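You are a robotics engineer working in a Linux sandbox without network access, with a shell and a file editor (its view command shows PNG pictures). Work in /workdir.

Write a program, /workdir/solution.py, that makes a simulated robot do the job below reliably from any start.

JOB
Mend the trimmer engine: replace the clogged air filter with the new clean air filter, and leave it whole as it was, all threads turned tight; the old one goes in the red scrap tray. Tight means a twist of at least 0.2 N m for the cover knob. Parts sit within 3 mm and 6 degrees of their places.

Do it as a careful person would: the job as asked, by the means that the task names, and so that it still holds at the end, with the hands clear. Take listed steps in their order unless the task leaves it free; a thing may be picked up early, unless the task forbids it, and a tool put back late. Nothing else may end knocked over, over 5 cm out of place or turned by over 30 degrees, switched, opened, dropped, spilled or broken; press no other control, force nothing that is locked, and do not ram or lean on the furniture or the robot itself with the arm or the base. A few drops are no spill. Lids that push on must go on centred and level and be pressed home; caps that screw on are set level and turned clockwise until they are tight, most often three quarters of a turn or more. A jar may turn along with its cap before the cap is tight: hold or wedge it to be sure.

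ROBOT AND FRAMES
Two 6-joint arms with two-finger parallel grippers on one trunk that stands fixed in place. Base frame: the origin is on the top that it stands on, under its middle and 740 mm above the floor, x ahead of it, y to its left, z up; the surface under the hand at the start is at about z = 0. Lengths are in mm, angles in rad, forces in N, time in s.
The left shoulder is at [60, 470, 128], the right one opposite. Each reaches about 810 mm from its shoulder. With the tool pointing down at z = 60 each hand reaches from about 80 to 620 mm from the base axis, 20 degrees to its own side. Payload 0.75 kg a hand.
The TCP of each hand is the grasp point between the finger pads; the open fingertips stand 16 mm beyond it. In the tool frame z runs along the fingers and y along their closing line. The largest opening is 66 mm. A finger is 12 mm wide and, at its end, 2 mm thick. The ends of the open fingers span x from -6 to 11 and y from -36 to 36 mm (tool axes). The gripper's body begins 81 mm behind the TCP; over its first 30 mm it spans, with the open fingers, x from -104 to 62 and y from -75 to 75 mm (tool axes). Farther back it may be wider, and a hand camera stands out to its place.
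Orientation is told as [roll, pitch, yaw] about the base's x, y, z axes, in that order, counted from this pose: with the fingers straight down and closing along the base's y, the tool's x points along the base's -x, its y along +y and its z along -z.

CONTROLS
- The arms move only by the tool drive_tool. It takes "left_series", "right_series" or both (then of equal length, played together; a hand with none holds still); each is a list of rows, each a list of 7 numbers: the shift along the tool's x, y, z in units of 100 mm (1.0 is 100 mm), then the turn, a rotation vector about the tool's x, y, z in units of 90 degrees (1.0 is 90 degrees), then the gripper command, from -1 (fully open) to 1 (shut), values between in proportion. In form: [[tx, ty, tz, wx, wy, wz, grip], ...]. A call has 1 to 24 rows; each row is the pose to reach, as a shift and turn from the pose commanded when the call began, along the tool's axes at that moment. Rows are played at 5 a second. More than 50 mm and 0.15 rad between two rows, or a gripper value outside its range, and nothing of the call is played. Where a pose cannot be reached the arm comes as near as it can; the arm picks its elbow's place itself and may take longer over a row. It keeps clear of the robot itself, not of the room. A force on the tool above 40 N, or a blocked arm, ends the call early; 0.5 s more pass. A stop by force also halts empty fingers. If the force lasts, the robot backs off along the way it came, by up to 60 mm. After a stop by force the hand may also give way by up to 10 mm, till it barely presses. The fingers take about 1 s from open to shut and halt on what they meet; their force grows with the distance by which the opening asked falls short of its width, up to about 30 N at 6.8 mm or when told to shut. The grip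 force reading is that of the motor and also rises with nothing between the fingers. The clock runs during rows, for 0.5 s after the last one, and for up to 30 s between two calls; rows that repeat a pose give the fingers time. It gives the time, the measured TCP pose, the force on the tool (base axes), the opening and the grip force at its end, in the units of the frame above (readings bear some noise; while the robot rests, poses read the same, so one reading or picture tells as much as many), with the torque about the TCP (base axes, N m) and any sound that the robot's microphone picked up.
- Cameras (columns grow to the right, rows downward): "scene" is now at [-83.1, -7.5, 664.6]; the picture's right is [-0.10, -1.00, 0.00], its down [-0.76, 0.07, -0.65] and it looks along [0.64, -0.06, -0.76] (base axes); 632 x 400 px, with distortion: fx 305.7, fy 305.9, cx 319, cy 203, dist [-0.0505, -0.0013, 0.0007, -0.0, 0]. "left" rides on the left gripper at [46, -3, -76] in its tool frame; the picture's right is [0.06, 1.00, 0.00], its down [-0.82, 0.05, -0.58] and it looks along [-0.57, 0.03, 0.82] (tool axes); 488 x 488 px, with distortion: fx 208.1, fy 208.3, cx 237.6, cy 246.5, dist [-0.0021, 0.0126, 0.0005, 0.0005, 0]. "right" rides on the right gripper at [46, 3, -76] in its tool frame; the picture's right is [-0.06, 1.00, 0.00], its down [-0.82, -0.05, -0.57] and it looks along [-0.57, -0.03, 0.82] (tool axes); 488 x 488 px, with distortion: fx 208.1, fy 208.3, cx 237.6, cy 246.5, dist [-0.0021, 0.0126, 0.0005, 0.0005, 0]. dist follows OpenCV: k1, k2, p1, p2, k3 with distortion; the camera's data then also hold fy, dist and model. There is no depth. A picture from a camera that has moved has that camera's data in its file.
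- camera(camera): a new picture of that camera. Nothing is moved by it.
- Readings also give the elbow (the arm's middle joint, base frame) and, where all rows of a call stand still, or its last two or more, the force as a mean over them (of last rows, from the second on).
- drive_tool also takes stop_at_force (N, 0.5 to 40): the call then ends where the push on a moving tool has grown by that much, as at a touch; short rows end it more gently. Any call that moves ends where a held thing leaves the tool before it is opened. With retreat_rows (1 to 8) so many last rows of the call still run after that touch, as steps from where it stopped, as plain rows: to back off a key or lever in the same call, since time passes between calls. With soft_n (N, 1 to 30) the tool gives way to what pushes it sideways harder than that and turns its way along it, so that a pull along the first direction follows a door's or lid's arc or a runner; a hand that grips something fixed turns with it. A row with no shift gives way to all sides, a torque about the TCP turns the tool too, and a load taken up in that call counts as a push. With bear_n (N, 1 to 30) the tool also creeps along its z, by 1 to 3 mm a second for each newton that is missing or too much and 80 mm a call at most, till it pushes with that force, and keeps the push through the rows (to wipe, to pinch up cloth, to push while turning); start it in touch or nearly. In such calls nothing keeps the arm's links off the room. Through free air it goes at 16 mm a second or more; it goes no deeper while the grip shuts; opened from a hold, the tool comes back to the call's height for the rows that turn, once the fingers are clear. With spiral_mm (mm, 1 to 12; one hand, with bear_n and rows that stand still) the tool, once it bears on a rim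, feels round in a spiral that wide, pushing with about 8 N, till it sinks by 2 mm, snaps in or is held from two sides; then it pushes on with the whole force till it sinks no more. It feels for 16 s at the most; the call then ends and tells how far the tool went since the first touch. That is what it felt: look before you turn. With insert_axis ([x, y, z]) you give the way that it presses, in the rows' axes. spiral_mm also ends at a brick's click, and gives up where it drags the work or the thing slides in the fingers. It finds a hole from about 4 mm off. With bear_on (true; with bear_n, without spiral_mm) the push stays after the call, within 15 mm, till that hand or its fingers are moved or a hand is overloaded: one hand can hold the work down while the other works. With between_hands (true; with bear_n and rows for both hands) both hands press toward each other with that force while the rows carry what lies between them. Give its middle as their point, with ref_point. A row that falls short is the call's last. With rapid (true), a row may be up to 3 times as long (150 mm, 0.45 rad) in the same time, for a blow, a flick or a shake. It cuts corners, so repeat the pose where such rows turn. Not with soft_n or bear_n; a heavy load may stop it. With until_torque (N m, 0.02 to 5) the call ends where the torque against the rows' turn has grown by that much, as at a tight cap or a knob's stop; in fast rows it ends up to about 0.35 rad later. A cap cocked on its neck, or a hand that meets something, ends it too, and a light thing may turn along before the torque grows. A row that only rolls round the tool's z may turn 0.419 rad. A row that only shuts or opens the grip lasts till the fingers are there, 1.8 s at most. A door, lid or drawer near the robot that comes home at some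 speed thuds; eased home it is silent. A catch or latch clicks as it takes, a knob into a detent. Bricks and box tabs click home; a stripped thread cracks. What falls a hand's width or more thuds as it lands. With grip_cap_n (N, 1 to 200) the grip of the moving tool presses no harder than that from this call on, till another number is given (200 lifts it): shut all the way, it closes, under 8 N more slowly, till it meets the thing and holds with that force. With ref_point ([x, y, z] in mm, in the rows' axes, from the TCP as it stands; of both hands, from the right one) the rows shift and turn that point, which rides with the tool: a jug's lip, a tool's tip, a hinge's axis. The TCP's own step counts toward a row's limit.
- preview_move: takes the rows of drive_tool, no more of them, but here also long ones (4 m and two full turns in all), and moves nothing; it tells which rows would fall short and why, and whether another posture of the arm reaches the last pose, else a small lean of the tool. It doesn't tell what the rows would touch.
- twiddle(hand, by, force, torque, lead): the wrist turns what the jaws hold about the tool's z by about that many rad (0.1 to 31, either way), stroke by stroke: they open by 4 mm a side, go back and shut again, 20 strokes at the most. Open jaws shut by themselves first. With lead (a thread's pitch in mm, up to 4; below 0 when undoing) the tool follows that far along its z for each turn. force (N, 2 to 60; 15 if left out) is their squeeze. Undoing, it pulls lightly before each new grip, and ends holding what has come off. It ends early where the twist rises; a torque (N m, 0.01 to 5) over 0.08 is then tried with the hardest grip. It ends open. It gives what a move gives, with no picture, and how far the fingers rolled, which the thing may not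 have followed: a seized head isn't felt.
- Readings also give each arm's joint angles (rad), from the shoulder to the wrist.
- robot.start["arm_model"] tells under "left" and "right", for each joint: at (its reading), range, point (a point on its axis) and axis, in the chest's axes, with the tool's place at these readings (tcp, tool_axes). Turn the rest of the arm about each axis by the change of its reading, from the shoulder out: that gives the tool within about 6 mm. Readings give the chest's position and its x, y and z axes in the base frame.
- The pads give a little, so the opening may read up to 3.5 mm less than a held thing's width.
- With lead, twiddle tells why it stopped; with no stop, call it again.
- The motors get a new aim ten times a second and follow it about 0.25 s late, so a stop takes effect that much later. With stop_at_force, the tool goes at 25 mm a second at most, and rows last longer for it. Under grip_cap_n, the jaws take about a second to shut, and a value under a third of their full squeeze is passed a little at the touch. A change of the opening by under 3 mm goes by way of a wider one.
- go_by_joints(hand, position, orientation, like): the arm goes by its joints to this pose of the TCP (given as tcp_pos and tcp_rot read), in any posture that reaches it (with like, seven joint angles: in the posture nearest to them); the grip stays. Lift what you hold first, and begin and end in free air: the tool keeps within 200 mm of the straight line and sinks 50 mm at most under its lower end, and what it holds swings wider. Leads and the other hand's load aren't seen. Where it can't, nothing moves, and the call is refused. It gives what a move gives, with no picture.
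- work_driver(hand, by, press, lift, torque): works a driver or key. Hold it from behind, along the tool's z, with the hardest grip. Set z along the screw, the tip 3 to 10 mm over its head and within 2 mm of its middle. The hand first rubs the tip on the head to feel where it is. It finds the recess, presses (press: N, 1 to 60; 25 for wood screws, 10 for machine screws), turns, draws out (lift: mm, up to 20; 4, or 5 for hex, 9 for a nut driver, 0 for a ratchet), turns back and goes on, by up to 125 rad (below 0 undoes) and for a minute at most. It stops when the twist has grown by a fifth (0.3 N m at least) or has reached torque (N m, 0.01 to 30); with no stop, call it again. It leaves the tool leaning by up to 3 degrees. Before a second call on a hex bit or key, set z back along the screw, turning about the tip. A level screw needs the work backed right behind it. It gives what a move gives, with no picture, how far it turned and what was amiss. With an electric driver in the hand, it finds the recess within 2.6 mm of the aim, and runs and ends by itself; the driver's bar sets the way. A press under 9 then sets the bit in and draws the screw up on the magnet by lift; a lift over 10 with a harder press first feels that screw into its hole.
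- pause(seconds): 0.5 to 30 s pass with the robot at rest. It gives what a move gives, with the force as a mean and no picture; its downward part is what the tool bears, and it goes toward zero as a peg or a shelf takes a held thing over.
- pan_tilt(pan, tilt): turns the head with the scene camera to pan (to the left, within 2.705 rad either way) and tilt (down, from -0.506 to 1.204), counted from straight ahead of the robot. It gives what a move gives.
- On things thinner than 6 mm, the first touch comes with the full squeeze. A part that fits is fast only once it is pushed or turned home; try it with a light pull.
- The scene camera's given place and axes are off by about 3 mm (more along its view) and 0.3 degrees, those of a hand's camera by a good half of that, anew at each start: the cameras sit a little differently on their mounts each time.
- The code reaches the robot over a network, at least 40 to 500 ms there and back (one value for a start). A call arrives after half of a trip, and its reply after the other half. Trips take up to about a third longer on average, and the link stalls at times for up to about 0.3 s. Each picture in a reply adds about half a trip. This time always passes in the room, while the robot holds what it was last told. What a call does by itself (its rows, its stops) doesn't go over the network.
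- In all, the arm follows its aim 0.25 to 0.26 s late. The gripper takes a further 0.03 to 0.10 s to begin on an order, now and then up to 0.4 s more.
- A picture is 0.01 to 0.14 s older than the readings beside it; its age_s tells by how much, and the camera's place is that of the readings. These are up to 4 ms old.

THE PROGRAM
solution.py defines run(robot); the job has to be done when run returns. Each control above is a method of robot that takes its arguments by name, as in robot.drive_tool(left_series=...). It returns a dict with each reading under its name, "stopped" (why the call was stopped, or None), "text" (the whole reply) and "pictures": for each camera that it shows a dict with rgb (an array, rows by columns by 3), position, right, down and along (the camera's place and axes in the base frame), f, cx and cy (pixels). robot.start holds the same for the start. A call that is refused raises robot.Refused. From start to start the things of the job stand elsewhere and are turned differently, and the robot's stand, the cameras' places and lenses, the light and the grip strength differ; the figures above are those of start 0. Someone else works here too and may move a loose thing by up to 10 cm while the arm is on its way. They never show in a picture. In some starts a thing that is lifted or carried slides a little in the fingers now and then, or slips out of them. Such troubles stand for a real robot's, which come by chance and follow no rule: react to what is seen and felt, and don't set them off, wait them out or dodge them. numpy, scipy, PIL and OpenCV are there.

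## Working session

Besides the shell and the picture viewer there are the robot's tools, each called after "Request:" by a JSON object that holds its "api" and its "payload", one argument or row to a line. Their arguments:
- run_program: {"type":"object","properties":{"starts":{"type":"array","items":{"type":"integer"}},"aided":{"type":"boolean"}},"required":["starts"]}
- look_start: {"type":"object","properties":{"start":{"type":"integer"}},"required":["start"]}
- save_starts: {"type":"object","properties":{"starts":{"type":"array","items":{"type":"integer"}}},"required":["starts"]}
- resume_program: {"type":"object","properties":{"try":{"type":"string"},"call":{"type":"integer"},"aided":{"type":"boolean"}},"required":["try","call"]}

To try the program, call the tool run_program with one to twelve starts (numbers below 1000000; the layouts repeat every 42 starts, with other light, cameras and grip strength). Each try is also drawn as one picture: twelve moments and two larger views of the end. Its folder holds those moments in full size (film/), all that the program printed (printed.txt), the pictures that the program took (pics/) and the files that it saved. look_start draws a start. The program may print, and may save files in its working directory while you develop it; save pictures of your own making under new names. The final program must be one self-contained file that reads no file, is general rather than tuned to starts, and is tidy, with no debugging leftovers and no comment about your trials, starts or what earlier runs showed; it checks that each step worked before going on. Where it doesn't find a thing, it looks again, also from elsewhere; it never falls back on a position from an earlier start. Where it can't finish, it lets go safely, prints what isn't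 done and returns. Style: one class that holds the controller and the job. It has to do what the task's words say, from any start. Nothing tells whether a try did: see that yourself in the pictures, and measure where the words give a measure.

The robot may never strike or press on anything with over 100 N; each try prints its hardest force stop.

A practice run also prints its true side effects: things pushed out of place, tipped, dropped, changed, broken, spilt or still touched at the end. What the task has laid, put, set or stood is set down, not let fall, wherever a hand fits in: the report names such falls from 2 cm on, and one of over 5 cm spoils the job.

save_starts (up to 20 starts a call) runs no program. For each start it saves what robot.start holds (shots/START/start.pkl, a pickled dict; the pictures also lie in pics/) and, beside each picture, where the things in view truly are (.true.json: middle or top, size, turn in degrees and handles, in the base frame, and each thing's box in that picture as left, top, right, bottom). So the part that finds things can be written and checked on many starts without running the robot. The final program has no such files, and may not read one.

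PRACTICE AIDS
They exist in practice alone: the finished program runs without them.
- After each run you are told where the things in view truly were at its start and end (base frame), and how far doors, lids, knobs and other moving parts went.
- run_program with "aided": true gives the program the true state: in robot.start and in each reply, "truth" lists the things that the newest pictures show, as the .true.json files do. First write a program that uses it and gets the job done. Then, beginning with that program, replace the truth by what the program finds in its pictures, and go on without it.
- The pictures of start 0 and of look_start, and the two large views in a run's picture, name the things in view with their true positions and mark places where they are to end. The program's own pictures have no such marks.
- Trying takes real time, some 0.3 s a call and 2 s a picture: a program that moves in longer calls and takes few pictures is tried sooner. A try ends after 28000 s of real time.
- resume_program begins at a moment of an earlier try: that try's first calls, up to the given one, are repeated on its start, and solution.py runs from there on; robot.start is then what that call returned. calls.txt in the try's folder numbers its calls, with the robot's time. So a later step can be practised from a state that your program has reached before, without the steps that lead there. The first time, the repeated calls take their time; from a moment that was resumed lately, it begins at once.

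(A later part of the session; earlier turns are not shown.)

```bash
cd /workdir && awk '/STEP put the clogged filter in the red tray at n=103/,/STEP start the knob/' runs/018_start0/printed.txt | grep -v "^    p.*engine" | cut -c1-175 | head -150
```

```text
STEP put the clogged filter in the red tray at n=103 t=190 cpu=15 wall=220
[plan old] n=103 t=190
   -> ['left', ([0.0, -2.0, 2.0], 90, [0.0, 0.2]), ([90.0, 150.0, 22.0], -158, [0.0, 0.0]), False] 3.8s
[reach_for left old] n=103 t=190
    d104 t199 l to [268.  63. 237.] err [-4.1  1.   5.7] [ 0.1 -0.1  0.5] F [0.8, -4.5, 4.5] w 66.1 n 16 
      = TE [261.0, 5.0] -102.0
    d106 t201 l to [268.  64. 188.] err [ 0.8  0.  -3.8] [-0.4 -0.   0.1] F [-0.3, -1.0, 4.0] w 62.9 n 3 
      = TE [261.0, 5.0] -102.0
    d108 t203 l to [268.  64. 188.] err [-0.4 -0.4 -3.3] [-0.1  0.2 -0.2] F [1.4, -0.1, -5.4] w 62.9 n 1 
      = TE [261.0, 5.0] -102.0
    d110 t206 l to [268.  64. 162.] err [ 1.2 -0.  -3.1] [-0.1 -0.1  0.3] F [0.1, -0.3, 3.3] w 62.9 n 5 
    d111 t207 l to [268.  64. 162.] err [ 0.   0.2 -0.4] [-0.2  0.1 -0.3] F [-0.7, 1.1, -4.3] w 62.9 n 1 
      = TE [261.0, 5.0] -102.0
[lift_off left old] n=113 t=209
    d114 t212 l to [267.  63. 219.] err [ 0.1  0.8 -1.5] [-0.3  0.2 -0.3] F [0.2, -0.6, -3.3] w 44.5 n 12 
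    p115 old/left sup 0.91 n 167 strain 1 [1.1 0.4 0.1] [0.1 0.3 0.1]
      = old [ 0.5  0.4 54.8] [-0.1  0.5] yaw 0.4 inhand [-2.8 -0.1  3.3] [-11.3  -0.3] TE [261.0, 5.0] -102.0 T old [273.0, 57.0, 204.0] -101.0 0 est [270.2  63.1 203.8]
[set_down old] n=115 t=212
    d116 t218 l to [ 89. 153.  60.] err [ 2.1  0.7 -2.7] [-0.6  0.3  0.5] F [0.4, -0.6, 3.3] w 44.5 n 20 
    p117 old/left sup 0.88 n 168 strain 0 [ 0.1 -0.  -0. ] [0.3 0.2 0.1]
      = inhand [-2.7 -0.1  3.3] [-11.   -0.5] TE [261.0, 5.0] -102.0 T old [96.0, 148.0, 43.0] -159.0 1 est [ 91.7 151.8  42.4]
    d118 t220 l to [ 89. 153.  39.] err [ 1.2  1.1 -2.3] [-0.3  0.1  0. ] F [0.2, -1.5, 3.3] w 44.5 n 3 
    ! 119 ["stopped in row 8 (left hand): the force on the tool changed by as much as was asked; the commanded pose now lies on the row's line"]
    d119 t222 l to [ 89. 153.  15.] err [1.4 0.1 9.3] [-0.1 -0.2 -0.2] F [0.0, -2.6, 3.7] w 44.5 n 11 STOP
    d121 t225 l to [ 90. 154.  54.] err [ 0.2  0.1 -0.3] [-0.2  0.3 -0. ] F [0.0, -1.7, -7.0] w 62.5 n 4 
    p122 old/table sup 0.85 n 194 strain 0 [-0.1 -0.4 -1.1] [ 0.2  0.  -0.2]
      = TE [261.0, 5.0] -102.0 T old [95.0, 146.0, 11.0] -158.0 0 est [ 91.4 150.3  10.1]
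[plan old] n=122 t=225
   -> ['right', ([0.0, 2.0, 2.0], -90, [-0.0, -0.2]), ([259.0, -280.0, 26.0], 6, [0.0, 0.0]), True] 0.1s
[reach_for right old] n=122 t=225
    d123 t231 l to [260. 423. 310.] err [-1.1  0.1 -1.9] [1.  0.5 0.2] F [1.0, 0.2, -4.9] w 62.5 n 18 
    d125 t240 r to [ 92. 141.  98.] err [-7. -0. -7.] [ 0.   0.9 -0.4] F [-0.8, -16.7, -1.4] w 65.9 n 36 
    p126 old/table sup 0.91 n 197 strain 1 [-2.3 -8.4  1.8] [-1.8  1.1  0.8]
      = T old [95.0, 146.0, 11.0] -158.0 0 est [ 91.3 150.1  10. ]
    d127 t242 r to [ 92. 148.  49.] err [ 0.2 -1.  -6. ] [ 0.2  0.7 -0.1] F [0.4, 0.9, 4.0] w 63.0 n 3 
    p128 old/table sup 0.83 n 194 strain 3 [ 1.5 -1.1  0.4] [ 0.1  1.2 -0.1]
      = T old [95.0, 146.0, 11.0] -158.0 0 est [ 91.3 149.5  10. ]
    d129 t243 r to [ 92. 147.  49.] err [ 0.4 -1.1 -6.4] [-0.1  0.4 -0.3] F [1.4, 23.6, -0.9] w 63.0 n 1 
    p130 old/table sup 0.83 n 194 strain 4 [-0.5  0.3 -0.9] [-0.2 -0.   0. ]
      = T old [95.0, 146.0, 11.0] -158.0 0 est [ 91.3 149.3   9.9]
    d131 t245 r to [ 92. 147.  49.] err [-1.3 -1.4 -2.2] [-0.3  0.3  0.1] F [0.5, 4.1, -4.5] w 63.0 n 1 
    p132 old/table sup 0.83 n 195 strain 1 [ 0.1 -0.3  0.2] [-0.2  0.1 -0. ]
      = T old [95.0, 146.0, 11.0] -158.0 0 est [ 91.2 149.    9.9]
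    d133 t247 r to [ 92. 147.  49.] err [0.6 3.8 4.8] [ 0.5 -0.9 -0.3] F [1.2, 20.9, 0.4] w 63.0 n 1 
    p134 old/table sup 0.85 n 194 strain 0 [0.2 0.1 0. ] [-0.1  0.   0.1]
      = T old [95.0, 146.0, 11.0] -158.0 0 est [ 91.3 148.9   9.9]
    d135 t248 r to [ 92. 147.  49.] err [1.  1.6 2.6] [ 0.2 -0.4  0.1] F [1.4, 15.0, -0.7] w 63.0 n 1 
    p136 old/table sup 0.83 n 194 strain 2 [-0.4 -0.3  0.3] [-0.2  0.1  0. ]
      = T old [95.0, 146.0, 11.0] -158.0 0 est [ 91.3 148.8   9.9]
    d137 t250 r to [ 92. 147.  49.] err [ 0.3 -0.9 -2.5] [-0.1  0.2 -0. ] F [1.1, 22.2, 1.4] w 63.0 n 1 
    p138 old/table sup 0.84 n 194 strain 1 [-0.1 -0.2  0.2] [-0.2  0.1 -0. ]
      = T old [95.0, 146.0, 11.0] -158.0 0 est [ 91.3 148.6   9.9]
    d139 t254 r to [ 92. 146.  23.] err [-0.8 -0.6 -4. ] [-0.2  0.3  0.1] F [0.4, 2.1, 2.9] w 63.0 n 5 
    d140 t255 r to [ 92. 146.  23.] err [-1.2 -0.3 -2.5] [-0.3  0.3  0.1] F [-0.4, 0.8, -4.9] w 63.0 n 1 
    p141 old/table sup 0.82 n 181 strain 2 [ 0.5 -0.2 -0.2] [0.  0.2 0. ]
      = T old [95.0, 146.0, 11.0] -158.0 0 est [ 91.1 148.5   9.9]
    d142 t256 r to [ 92. 146.  23.] err [-0.  -0.2  0. ] [-0.1  0.1  0. ] F [1.8, 23.6, -1.5] w 63.0 n 1 
    p143 old/table sup 0.83 n 194 strain 2 [ 0.5 -0.4  0.1] [0.  0.1 0. ]
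      = T old [95.0, 146.0, 11.0] -158.0 0 est [ 91.  148.5   9.9]
[lift_off right old] n=144 t=259
    d145 t262 r to [ 93. 145.  60.] err [ 1.1 -0.6 -1.8] [0.3 0.3 0.1] F [-0.3, 1.1, -5.8] w 44.4 n 8 
    p146 old/right sup 0.86 n 172 strain 1 [-1.2  0.3  1.2] [-0.   0.2  0.1]
      = inhand [-2.9 -0.4  3.3] [-11.3   0.1] T old [98.0, 146.0, 45.0] -158.0 0 est [ 93.5 148.1  44.2]
    d149 t273 r to [ 259. -276.  159.] err [-0.  -1.  -2.8] [0.6 0.6 0.3] F [0.6, 0.0, 4.4] w 44.4 n 42 
    p150 old/right sup 0.88 n 171 strain 0 [0.  0.1 0. ] [ 0.1  0.1 -0. ]
    p150 tray/ sup 0.63 n 36 strain 2 [-6.3 -3.2 -3.8] [-0.2  0.2  0.8]
      = inhand [-2.8 -0.4  3.3] [-11.5   0.2] T old [267.0, -280.0, 142.0] 5.0 2 est [ 261.5 -277.8  145.5]
[set_down old] n=150 t=273
    d151 t276 r to [ 256. -277.   63.] err [-0.  -0.2 -2.7] [-0.2  0.1  0. ] F [0.8, 1.2, 3.8] w 44.4 n 4 
    p152 old/right sup 0.88 n 172 strain 0 [-0.1 -0.1 -0.1] [-0.2 -0.1  0.1]
      = inhand [-2.9 -0.4  3.4] [-11.3   0.1] T old [262.0, -282.0, 44.0] 6.0 1 est [ 256.3 -280.8   46.7]
    d153 t278 r to [ 256. -277.   42.] err [-0.6 -0.4 -1.5] [-0.3  0.2 -0.1] F [-0.4, 1.3, 2.8] w 44.4 n 4 
    ! 154 ["stopped in row 8 (right hand): the force on the tool changed by as much as was asked; the commanded pose now lies on the row's lin"]
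    d154 t280 r to [ 256. -277.   18.] err [-0.9 -1.6 11.9] [-0.3  0.4  0.1] F [3.0, 3.3, 3.6] w 44.4 n 12 STOP
    d156 t283 r to [ 255. -280.   61.] err [-0.7 -0.8  0.1] [ 0.7 -0.6 -0.3] F [-0.3, 0.5, -5.3] w 62.3 n 4 
    p157 old/table sup 0.88 n 194 strain 2 [ 0.2 -0.1  2.2] [-0.7  0.1 -0.1]
      = T old [261.0, -284.0, 15.0] 6.0 0 est [ 255.5 -282.1   16.3]
STEP fit the clean filter at n=157 t=283 cpu=25 wall=350
[plan new] n=157 t=283
   -> ['left', ([0.0, 0.0, 2.0], 0, [0.0, 0.0]), ([270.0, 63.0, 160.0], 79, [0.0, 0.0]), True] 0.1s
[reach_for left new] n=157 t=283
    d158 t288 r to [ 260. -423.  310.] err [0.5 0.6 0. ] [-0.2  0.3 -0.1] F [-3.4, -0.6, -4.6] w 62.3 n 14 
    d159 t290 l to [380. 318. 103.] err [-0.9 -0.  -0.6] [-0.4  0.3  0.4] F [-6.1, 3.2, -0.6] w 66.1 n 9 
    p160 new/table sup 0.89 n 196 strain 2 [ 3.2  3.2 -1. ] [ 0.2 -0.2 -0.5]
      = T new [385.0, 313.0, 15.0] -69.0 0 est [377.2 319.6  15. ]
    d161 t293 l to [377. 320.  54.] err [ 0.7 -1.  -0.3] [ 0.1 -0.   0.1] F [0.6, -1.1, 4.0] w 63.0 n 3 
    p162 new/table sup 0.88 n 195 strain 2 [-0.7 -0.7 -0.1] [ 0.2  0.  -0. ]
      = T new [385.0, 313.0, 15.0] -69.0 0 est [377.7 319.3  14.9]
    d163 t295 l to [378. 319.  27.] err [-0.3  0.1 -2.4] [-0.1  0.1 -0.1] F [1.7, -0.5, 4.9] w 63.0 n 6 
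    d164 t296 l to [378. 319.  27.] err [ 1.  -0.4 -0.6] [-0.1  0.  -0.1] F [2.0, -1.3, -4.3] w 63.0 n 1 
    p165 new/table sup 0.89 n 196 strain 2 [ 0.5 -0.   0.2] [ 0.4 -0.1  0.1]
      = T new [385.0, 313.0, 15.0] -69.0 0 est [378.  319.4  15.1]
    d166 t298 l to [378. 319.  28.] err [-0.1 -0.4 -1.2] [ 0.   0.  -0.2] F [7.7, -4.2, -4.2] w 63.0 n 1 
    p167 new/table sup 0.90 n 196 strain 10 [-0.1 -1.3  0.4] [0.1 0.1 0.2]
      = T new [385.0, 313.0, 15.0] -69.0 0 est [378.4 319.4  15.1]
[lift_off left new] n=168 t=301
    d169 t303 l to [376. 319.  61.] err [ 1.  -0.2 -0.3] [ 0.1 -0.  -0.2] F [0.8, 0.1, -6.7] w 44.3 n 8 
    p170 new/left sup 0.89 n 170 strain 0 [ 0.5  0.2 -0.1] [0.3 0.1 0.1]
      = inhand [-1.9 -0.   0.3] [-0.1  0.1] T new [386.0, 313.0, 50.0] -69.0 0 est [379.  319.6  49.7]
[thread_on new] n=170 t=303
    d171 t308 l to [268.  63. 231.] err [-1.3 -0.8 -1.6] [-0.7 -0.3  0.2] F [7.3, -12.7, 4.2] w 44.3 n 19 
    p172 new/left sup 0.90 n 170 strain 0 [ 0.  -0.1 -0.1] [-0.2  0.1 -0.1]
      = new [ 0.1 -0.8 68.3] [-0.4 -0.7] yaw 179.9 inhand [-2.   0.   0.5] [0.1 0.2] TE [261.0, 5.0] -102.0 T new [272.0, 58.0, 217.0] -102.0 1 est [269.7  62.5 217.4]
    d173 t310 l to [268.  63. 218.] err [ 0.8  0.3 -1.6] [-0.2 -0.   0.1] F [6.4, -13.8, 3.2] w 44.3 n 2 
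    p174 new/left sup 0.88 n 170 strain 0 [0. 0. 0.] [-0. -0.  0.]
      = new [-0.5  0.7 56.1] [-0.1 -0.2] yaw 180.0 inhand [-1.9  0.   0.4] [0.1 0.2] TE [261.0, 5.0] -102.0 T new [274.0, 58.0, 206.0] -102.0 0 est [271.1  62.7 205.1]
    d175 t312 l to [268.  63. 217.] err [0.4 0.3 2.4] [ 0.1 -0.2 -0.3] F [-0.6, 0.1, -5.3] w 44.3 n 1 
    p176 new/left sup 0.89 n 170 strain 0 [0. 0. 0.] [ 0. -0.  0.]
      = new [-0.5  0.3 60.1] [-0.2  0.1] yaw -179.7 inhand [-1.9  0.   0.4] [0.1 0.2] TE [261.0, 5.0] -102.0 T new [274.0, 57.0, 210.0] -101.0 0 est [270.7  62.6 209.1]
    ! 177 ["stopped in row 2 (left hand): the force on the tool changed by as much as was asked; the commanded pose now lies on the row's line"]
    d177 t314 l to [268.  63. 201.] err [ 0.5 -0.1 16.9] [ 0.4 -0.2 -0.3] F [4.6, -9.5, 4.5] w 44.3 n 13 STOP
    p178 new/left sup 0.89 n 170 strain 0 [-0. -0. -0.] [ 0.   0.1 -0.1]
      = new [-0.1  0.4 58. ] [-0.2  0.5] yaw -179.8 inhand [-1.9  0.   0.4] [0.1 0.3] TE [261.0, 5.0] -102.0 T new [273.0, 57.0, 207.0] -101.0 0 est [270.8  62.1 207. ]
    d179 t316 l to [269.  63. 226.] err [-0.6  0.4 -1.4] [ 0.1 -0.  -0.1] F [2.7, -4.8, -0.2] w 44.3 n 1 
    d180 t317 l to [268.  63. 217.] err [0.5 0.4 0.4] [ 0.4 -0.2  0.1] F [2.0, -3.8, 3.3] w 44.3 n 2 
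    p181 new/left sup 0.89 n 170 strain 0 [-0.  0.  0.] [0. 0. 0.]
      = new [-0.6  0.3 57.4] [-0.2  0.3] yaw 179.9 inhand [-1.9  0.   0.4] [0.1 0.3] TE [261.0, 5.0] -102.0 T new [273.0, 58.0, 206.0] -102.0 0 est [270.8  62.6 206.4]
    d182 t319 l to [268.  62. 217.] err [-0.2  0.7  1. ] [ 0.2 -0.2  0.2] F [-5.6, 10.3, -6.2] w 44.3 n 1 
    p183 new/left sup 0.89 n 170 strain 0 [ 0. -0. -0.] [-0.  -0.1  0. ]
      = new [-0.7 -0.3 58.1] [-0.2  0.2] yaw 179.8 inhand [-1.9  0.   0.4] [0.1 0.2] TE [261.0, 5.0] -102.0 T new [273.0, 58.0, 207.0] -102.0 0 est [270.2  62.9 207. ]
    d184 t323 l to [268.  62. 201.] err [-0.9 -0.5 -0.3] [-0.1 -0.1 -0.2] F [1.7, -0.8, 2.8] w 44.3 n 12 
    p185 new/left sup 0.90 n 170 strain 0 [-0.  0. -0.] [-0.   0.1 -0. ]
      = new [ 0.7 -0.9 40.8] [-0.1 -0.1] yaw -179.8 inhand [-1.9  0.   0.5] [0.2 0.3] TE [261.0, 5.0] -102.0 T new [272.0, 56.0, 190.0] -101.0 0 est [269.4  61.6 189.8]
    ! 186 ["stopped in row 19 (left hand): the force on the tool changed by as much as was asked; the commanded pose now lies on the row's lin"]
    d186 t329 l to [268.  63. 155.] err [-0.5  0.9  5.9] [0.2 0.1 0. ] F [-2.2, 7.1, -6.3] w 44.3 n 19 STOP
    p187 new/left sup 0.86 n 170 strain 0 [-0.1  0.2  0.4] [ 0.1 -0.4  0. ]
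      = new [-0.6 -0.8  1.3] [ 0.2 -0.3] yaw 180.0 inhand [-1.8 -0.1  0.1] [ 0.1 -0.1] TE [261.0, 5.0] -102.0 T new [273.0, 58.0, 150.0] -102.0 0 est [269.6  63.1 150.2]
    d189 t333 l to [267.  65. 193.] err [ 0.3 -1.6  3. ] [ 0.1 -0.2 -0.2] F [0.1, 1.2, -3.9] w 62.4 n 4 
      = new [-0.7 -0.8  0.5] [ 0.3 -0. ] yaw 179.8 TE [261.0, 5.0] -102.0 T new [273.0, 58.0, 149.0] -102.0 0 est [269.7  63.1 149.4]
STEP fit the cover at n=190 t=333 cpu=29 wall=420
[plan cover] n=190 t=333
   -> ['left', ([0.0, 0.0, -11.0], 0, [0.0, 0.0]), ([270.0, 62.0, 176.0], -101, [0.0, 0.0]), True] 0.1s
[reach_for left cover] n=190 t=333
    d191 t337 l to [251. 270. 102.] err [-1.1 -1.2  1.5] [0.1 0.3 0.1] F [0.8, 1.0, 3.1] w 66.0 n 15 
    p192 cover/table sup 0.91 n 138 strain 2 [-0.5 -0.6  1.3] [0.  0.  0.1]
      = T cover [256.0, 264.0, 19.0] -91.0 0 est [249.9 270.4  19.5]
    d193 t340 l to [250. 270.  53.] err [-0.5 -1.2 -0.5] [ 0.1  0.1 -0. ] F [1.1, -0.9, 3.2] w 66.0 n 3 
    p194 cover/table sup 0.81 n 138 strain 1 [ 0.4 -0.2 -0.4] [-0.1  0.1  0.1]
      = T cover [256.0, 264.0, 19.0] -91.0 0 est [249.8 270.2  19.3]
    d195 t342 l to [250. 270.  27.] err [ 0.5 -0.5 -0.3] [ 0.1 -0.1 -0.2] F [0.4, -1.6, 4.5] w 66.0 n 6 
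[lift_off left cover] n=196 t=343
    d197 t346 l to [250. 270.  62.] err [ 1.  -0.6 -0.4] [ 0.1 -0.   0. ] F [0.6, -0.6, -6.2] w 59.3 n 7 
    p198 cover/left sup 0.71 n 107 strain 0 [ 0.5 -0.1 -0. ] [0.1 0.4 0.1]
      = inhand [  0.6  -0.1 -11.4] [-0.1 -0.5] T cover [257.0, 264.0, 53.0] -91.0 0 est [250.7 269.2  53.8]
[thread_on cover] n=198 t=346
    d199 t350 l to [271.  62. 236.] err [-1.7 -1.4  4.1] [ 0.5 -0.2  0.1] F [4.0, -8.3, 4.6] w 59.3 n 16 
    p200 cover/left sup 0.81 n 107 strain 0 [-0.   0.   0.1] [-0.1 -0.2 -0.1]
      = cover [ 1.6 -1.5 75. ] [ 0.2 -0.7] yaw -0.2 inhand [  0.6  -0.  -11.5] [-0.2 -0.3] TE [261.0, 5.0] -102.0 T cover [272.0, 55.0, 231.0] -102.0 1 est [268.7  60.9 232. ]
    d201 t353 l to [271.  62. 221.] err [ 0.3 -0.2 -4.3] [-0.5  0.   0. ] F [5.2, -11.2, 3.6] w 59.3 n 4 
    p202 cover/left sup 0.82 n 107 strain 0 [-0. -0.  0.] [-0.  -0.1  0. ]
```

```bash
cd /workdir; ls; wc -l src/*.py; cat build.sh; cat src/a_head.py
```

```text
V.pkl
V2.pkl
V3.pkl
V3b.pkl
V4.pkl
V5.pkl
__pycache__
an1.py
an10.py
an11.py
an12.py
an13.py
an14.py
an2.py
an3.py
an4.py
an5.py
an6.py
an7.py
an8.py
an9.py
b1.py
b2.py
ba0.py
ba1.py
ba2.py
base.py
build.sh
bun.py
ct.py
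data0.py
data1.py
dev.py
exp1.py
exp2.py
exp3.py
exp4.py
fing.py
fing2.py
fing3.py
kin.py
mc.py
mock.py
model0.py
model1.py
model2.py
mont.py
o0
o1
ov.py
par.pkl
par2.pkl
pics
poses0.pkl
res.py
runs
shots
sl.pkl
sl.py
sl2.py
sl3.py
solution.py
src
src_017
start0
t1.py
t2.py
t3.py
t4.py
tab.py
v
vis0.py
vis1.py
vis2.py
zoom.py
  260 src/a_head.py
  263 src/b_vision.py
  147 src/c_arm.py
  868 src/d_job.py
   25 src/x1.py
  111 src/z_debug.py
 1674 total
#!/bin/bash
# build.sh [final | extra files...]
cd /workdir
if [ "$1" = final ]; then cat src/a_head.py src/b_vision.py src/c_arm.py src/d_job.py | grep -v '# DBG$' > solution.py
else cat src/a_head.py src/b_vision.py src/c_arm.py src/d_job.py src/z_debug.py "$@" > solution.py; fi
python3 -m py_compile solution.py && wc -l solution.py
"""Replaces the air filter of the trimmer engine and puts the clogged one in the scrap tray.

Things are found by laying wire models of them onto the pictures. Since the hands are not
quite where the joints say, every look through a hand's camera also corrects a running
estimate of that arm's joint offsets. Lengths are in mm and angles in rad.
"""
from collections import Counter, namedtuple
from itertools import product

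import cv2
import numpy as np
from scipy.spatial.transform import Rotation

EX, EY, EZ = np.eye(3)


# Frames

def turn(vector):
    return Rotation.from_rotvec(vector).as_matrix()


def pose(rotation=np.eye(3), position=(0, 0, 0)):
    frame = np.eye(4)
    frame[:3, :3], frame[:3, 3] = rotation, position
    return frame


def upright(x=0.0, y=0.0, z=0.0, yaw=0.0):
    return pose(turn(yaw * EZ), (x, y, z))


def heading(frame):
    return np.arctan2(frame[..., 1, 0] - frame[..., 0, 1], frame[..., 0, 0] + frame[..., 1, 1])


def inverse(frame):
    return pose(frame[:3, :3].T, -frame[:3, :3].T @ frame[:3, 3])


def carry(frame, points):
    return np.asarray(points, float) @ frame[:3, :3].T + frame[:3, 3]


def nudge(twist):
    return pose(turn(twist[3:]), twist[:3])


def twist_of(frame):
    return np.r_[frame[:3, 3], Rotation.from_matrix(frame[:3, :3]).as_rotvec()]


def twist_map(frame):
    """The matrix that takes a small twist from a frame's own axes to those it is given in."""
    rotation = frame[:3, :3]
    return np.block([[rotation, np.cross(np.eye(3), frame[:3, 3]) @ rotation], [np.zeros((3, 3)), rotation]])


def variances(*deviations):
    return np.diag(np.square(deviations))


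def wrapped(angle, period=2 * np.pi):
    return (angle + period / 2) % period - period / 2


# Wire models. An edge sample holds its point, the normals of the two faces that meet there,
# the radius that rounds them off, and its kind.

OUTLINE, CREASE, MARK, CREST = range(4)
Shape = namedtuple("Shape", "edges solids")


def edge_rows(points, face_a, face_b, radius=0.0, kind=OUTLINE):
    rows = np.zeros((len(points), 11))
    rows[:, :3], rows[:, 3:6], rows[:, 6:9], rows[:, 9], rows[:, 10] = points, face_a, face_b, radius, kind
    return rows


def placed(edges, frame):
    rows = edges.copy()
    rows[:, :9] = (edges[:, :9].reshape(-1, 3) @ frame[:3, :3].T).reshape(-1, 9)
    rows[:, :3] += frame[:3, 3]
    return rows


def between(start, end, step):
    start, end = np.array(start, float), np.array(end, float)
    count = max(2, int(np.linalg.norm(end - start) / step + 0.37))
    return start + (np.arange(count)[:, None] + 0.5) / count * (end - start)


def block(low, high, radius=0.0, kind=OUTLINE, step=4.5, posts=False, bottom=True):
    """The level edges of a box, and with posts the upright ones too."""
    rows = []
    for along, sign_a, sign_b in product(range(2 + posts), (-1, 1), (-1, 1)):
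        a, b = sign_a * np.eye(3)[(along + 1) % 3], sign_b * np.eye(3)[(along + 2) % 3]
        if bottom or (a + b)[2] >= 0:
            start = np.where(a + b > 0, np.subtract(high, radius), np.add(low, radius))
            end = start.copy()
            end[along] = high[along] - radius
            rows.append(edge_rows(between(start, end, step), a, b, radius, kind))
    return np.vstack(rows)


def rim(centre, radius, face, count=24, kind=OUTLINE):
    """The round edge of a flat face with this normal."""
    first = np.roll(np.abs(face), 1)
    angles = 2 * np.pi * (np.arange(count)[:, None] + 0.5) / count
    out = np.cos(angles) * first + np.sin(angles) * np.cross(face, first)
    return edge_rows(np.array(centre) + radius * out, face, out, kind=kind)


def rod(start, end, radius, step=4.5):
    """The outline of a cylinder that lies along one of the axes."""
    along = int(np.argmax(np.abs(np.subtract(end, start))))
    a, b = np.eye(3)[(along + 1) % 3], np.eye(3)[(along + 2) % 3]
    points = between(start, end, step)
    return np.vstack([edge_rows(points, i * a, j * b, radius) for i, j in product((-1, 1), (-1, 1))])


def line(start, end, face=EZ, step=4.0, kind=MARK):
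    """A line on a flat face with this normal."""
    side = np.cross(np.subtract(end, start), face)
    return edge_rows(between(start, end, step), face, side / np.linalg.norm(side), kind=kind)


def shape(edges, solids=(), origin=0.0):
    """A shape from its edges and the boxes that hide what lies behind them."""
    return Shape(placed(np.vstack(edges), upright(z=-origin)),
                 np.array(solids, float).reshape(-1, 2, 3) - origin * EZ)


def lattice(low, high, step=20):
    """Points that fill a box."""
    axes = [np.linspace(a, b, int(np.ceil((b - a) / step)) + 1) for a, b in zip(low, high)]
    return np.stack(np.meshgrid(*axes), -1).reshape(-1, 3)


SEAT = 138.0
STUD = 49.0
PLEAT = 4.825


def engine_shape():
    """The bare engine. Its origin is the foot of the stud, and x points to the cylinder."""
    label = [(70.7, -16, 184.1), (118.3, -16, 184.1), (118.3, 3.8, 184.1), (70.7, 3.8, 184.1)]
    fuel_cap = np.vstack([rim((0, 0, 0), 17.4, EZ), rim((0, 0, -12.7), 17.4, -EZ),
                          rod((0, 0, -12.7), (0, 0, 0), 17.4)])
    edges = [line(label[i - 1], label[i]) for i in range(4)] + [
        placed(fuel_cap, pose(turn(0.81 * EX), (102.4, -70.1, 58.7))),
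        block((58.2, -28.3, 164), (128.9, 68.6, 183.6), 8.2),
        block((-37.4, -62.9, 0), (141.5, 74.5, 9.8), step=8),
        block((-35, -66.8, 8.2), (142.8, 78.9, 55.9), 16.2, step=6),
        block((-30.9, -48.2, 111.6), (30.9, 48.2, SEAT), 3.1),
        rod((126, -42.1, 135), (164, -42.1, 135), 6.9),
        rod((20, 5.8, 91.5), (115, 5.8, 91.5), 40, 5),
        rod((-64.5, 5.8, 91.5), (-47.5, 5.8, 91.5), 14.8),
        rim((-64.5, 5.8, 91.5), 14.8, -EX, 20),
        rod((0, 0, 160), (0, 0, SEAT + STUD - 1), 3.1, 2.5)]
    solids = [((60.7, -25.8, 166.5), (126.4, 66.1, 181.1)), ((60.2, -28.3, 110), (128.9, 74.6, 163)),
              ((92.4, -75.1, 40), (112.4, -58.1, 54.7)), ((-34, -65.8, 24.4), (141.8, 77.9, 39.7)),
              ((-29, -60.8, 10.8), (136.8, 72.9, 49.9)), ((-25, -22.2, 63.5), (160, 33.8, 119.5)),
              ((-25, -32.2, 81.5), (160, 43.8, 101.5)), ((125, -46.2, 66.5), (160, 57.8, 116.5)),
              ((-64, -4.6, 81.1), (-20, 16.2, 101.9)), ((-40, -16.2, 71.5), (-20, 27.8, 111.5)),
              ((-29.8, -47.1, 112.6), (29.8, 47.1, 137))]
    return shape(edges, solids, SEAT)


def knob_shape():
    """Like the other parts, the knob has its origin in the middle of its top."""
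    radii = np.array([17.0 if lobe == "1" else 14.2 for lobe in "00100110011001110111011100110011"])
    angles = np.arange(32) * np.pi / 16
    corners = radii[:, None] * np.c_[np.cos(angles), np.sin(angles), np.zeros(32)]
    sides = np.roll(corners, -1, 0) - corners
    out = np.cross(sides, EZ) / np.linalg.norm(sides, axis=1, keepdims=True)
    edges = [edge_rows(corners + share * sides + z * EZ, face, out)
             for share in (0.3, 0.7) for z, face in ((-1.3, EZ), (-13.8, -EZ))]
    return shape(edges, [((-10, -10, -20), (10, 10, -2.5)), ((-13.5, -4.5, -13.8), (13.5, 4.5, -2.5)),
                         ((-4.5, -13.5, -13.8), (4.5, 13.5, -2.5))])


def cover_shape():
    body, ridge = ((-30, -47, -38), (30, 47, -11.3)), ((-20, -36, -11.3), (20, 36, 0))
    return shape([block(*body, kind=CREASE, step=4, posts=True), block(*ridge, kind=CREASE, step=4, bottom=False),
                  rim((0, 0, 0), 4, EZ, 16, MARK)], [body, ridge])


def filter_shape():
    edges = [rim((0, 0, 0), radius, EZ, kind=MARK) for radius in (4.35, 6.8)]
    for pleat in range(-7, 8):
        y, depths = PLEAT * pleat, (1.3, 2.6) if abs(pleat) < 7 else (1.5, 4, 7, 10)
        for start, end in [(-20.5, 20.5)] if abs(pleat) > 1 else [(-20.5, -9), (9, 20.5)]:
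            edges.append(line((start, y, -0.4), (end, y, -0.4), step=7, kind=CREST))
        for i, j in product((-1, 1), (-1, 1)):
            points = [(21.05 * i, y + j * (0.5 + 0.17 * depth), -depth) for depth in depths]
            edges.append(edge_rows(points, i * EX, (0, 0.986 * j, 0.168)))
    return shape(edges, [((-20.5, -33.3, -21.5), (20.5, 33.3, -0.8))])


def far_filter_shape():
    """The filter from so far off that its pleats run together."""
    return shape([block((-22, -35, -20), (22, 35, 0), step=5, posts=True), rim((0, 0, 0), 7, EZ, 12, MARK),
                  block((-22, -37.7, -22), (22, 37.7, -20), step=10)], [((-22, -35, -22), (22, 35, 0))])


def tray_shape():
    side = np.vstack([edge_rows(between((73.5, -66, 11.5), (73.5, 66, 11.5), 7), EZ, EX),
                      edge_rows(between((69.5, -66, 0), (69.5, 66, 0), 7), -EZ, EX)])
    return shape([placed(side, upright(yaw=quarter * np.pi / 2)) for quarter in range(4)])


def leaflet_shape():
    """The leaflet, which leans back along y from the middle of its foot."""
    edges = [line((-210, y, 0), (210, y, 0), step=12) for y in (0, 138, 268, 300)]
    edges += [line((x, 0, 0), (x, 300 if abs(x) > 100 else 268, 0), step=12) for x in (-210, -68, 68, 210)]
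    return shape([placed(np.vstack(edges), pose(turn(1.054 * EX)))])


def fingers_shape(opening):
    """The edges of the fingers' inner faces, in the tool's frame."""
    strokes = [((8.7, 15.7), (-1.6, 15.9), 2), ((-1.6, 15.9), (-13.6, -55), 3.3), ((4.4, -6.1), (-5.7, -58), 3.3),
               ((4.4, -6.1), (15.3, -47), 3.3), ((8.7, 15.7), (22.2, -42), 4)]
    return shape([line((a[0], side * opening / 2, a[1]), (b[0], side * opening / 2, b[1]), -side * EY, step)
                  for side in (-1, 1) for a, b, step in strokes])


def assembly(shapes, frames):
    """One shape made of several; the boxes of each are moved along with its origin."""
    return Shape(np.vstack([placed(part.edges, frame) for part, frame in zip(shapes, frames)]),
                 np.vstack([part.solids + frame[:3, 3] for part, frame in zip(shapes, frames)]))


# A part: its shape; the shapes and shifts to try once it is roughly found; its half sizes and height; the
# height of its top over the stud's foot; how far over its seat its hole meets the stud; the width where it
# is gripped; the height of the TCP over its top; the squeeze in N; and the turn that maps it on itself.
Part = namedtuple("Part", "label shape guises half height seat entry width hold squeeze period")
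KNOB, COVER, FILTER = knob_shape(), cover_shape(), filter_shape()
LOBES = [(assembly([KNOB], [upright(yaw=step * np.pi / 16)]), 0) for step in range(32)]
PLEATS = [(FILTER, PLEAT * step) for step in range(-2, 3)]
PARTS = {"knob": Part("knob", KNOB, LOBES, (17, 17), 20, 58, 11, 32, 1, 25, np.pi / 4),
         "cover": Part("cover", COVER, [(COVER, 0)], (30, 47), 38, 38, 24, 59, -11, 25, 2 * np.pi),
         "old": Part("clogged filter", FILTER, PLEATS, (23.5, 38.5), 22, 22, STUD, 44.5, 1.5, 20, np.pi),
         "new": Part("clean filter", FILTER, PLEATS, (23.5, 38.5), 22, 22, STUD, 44.5, 1.5, 20, np.pi)}
ENGINE, FAR_FILTER, TRAY, LEAFLET = engine_shape(), far_filter_shape(), tray_shape(), leaflet_shape()

# Boxes for the hands to keep clear of, each in its owner's frame, and points that fill a hand.
ENGINE_BULK = np.array([((-38, -68, 0), (144, 80, 57)), ((84, -84, 30), (120, -50, 73)),
                        ((-65, -36, 50), (115, 48, 133)), ((110, -52, 38), (171, 62, 146)),
                        ((-32, -49, 110), (32, 49, SEAT + 4)), ((50, -30, 110), (134, 80, 185)),
                        ((84, 18, 185), (106, 44, 198)), ((-4, -4, SEAT), (4, 4, SEAT + STUD))]) - SEAT * EZ
LEAFLET_BULK = np.array([((-212, 25 * k - 3, 0), (212, 195, 44 * k + 44)) for k in range(6)], float)
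TRAY_BULK = np.array([((-76, -76, 0), (76, 76, 12))], float)
ROBOT_BULK = np.array([((-45, -45, 0), (45, 45, 60)), ((-35, -28, 0), (25, 28, 105)),
                       ((-50, -18, 0), (14, 18, 200)), ((-100, -18, 0), (0, 18, 520)),
                       ((-200, 365, 0), (165, 575, 25)), ((-200, 395, 0), (135, 545, 160)),
                       ((-200, -575, 0), (165, -365, 25)), ((-200, -545, 0), (135, -395, 160))], float)
PALM = np.vstack([lattice((-104, -75, -135), (62, 75, -81), 28), lattice((-45, -45, -230), (45, 45, -135), 45)])
HAND = np.vstack([PALM, lattice((-16, -62, -81), (30, 62, -45), 25), lattice((-10, -48, -45), (20, 48, -15), 25),
                  lattice((-6, -36, -15), (11, 36, 16), 18)])
```

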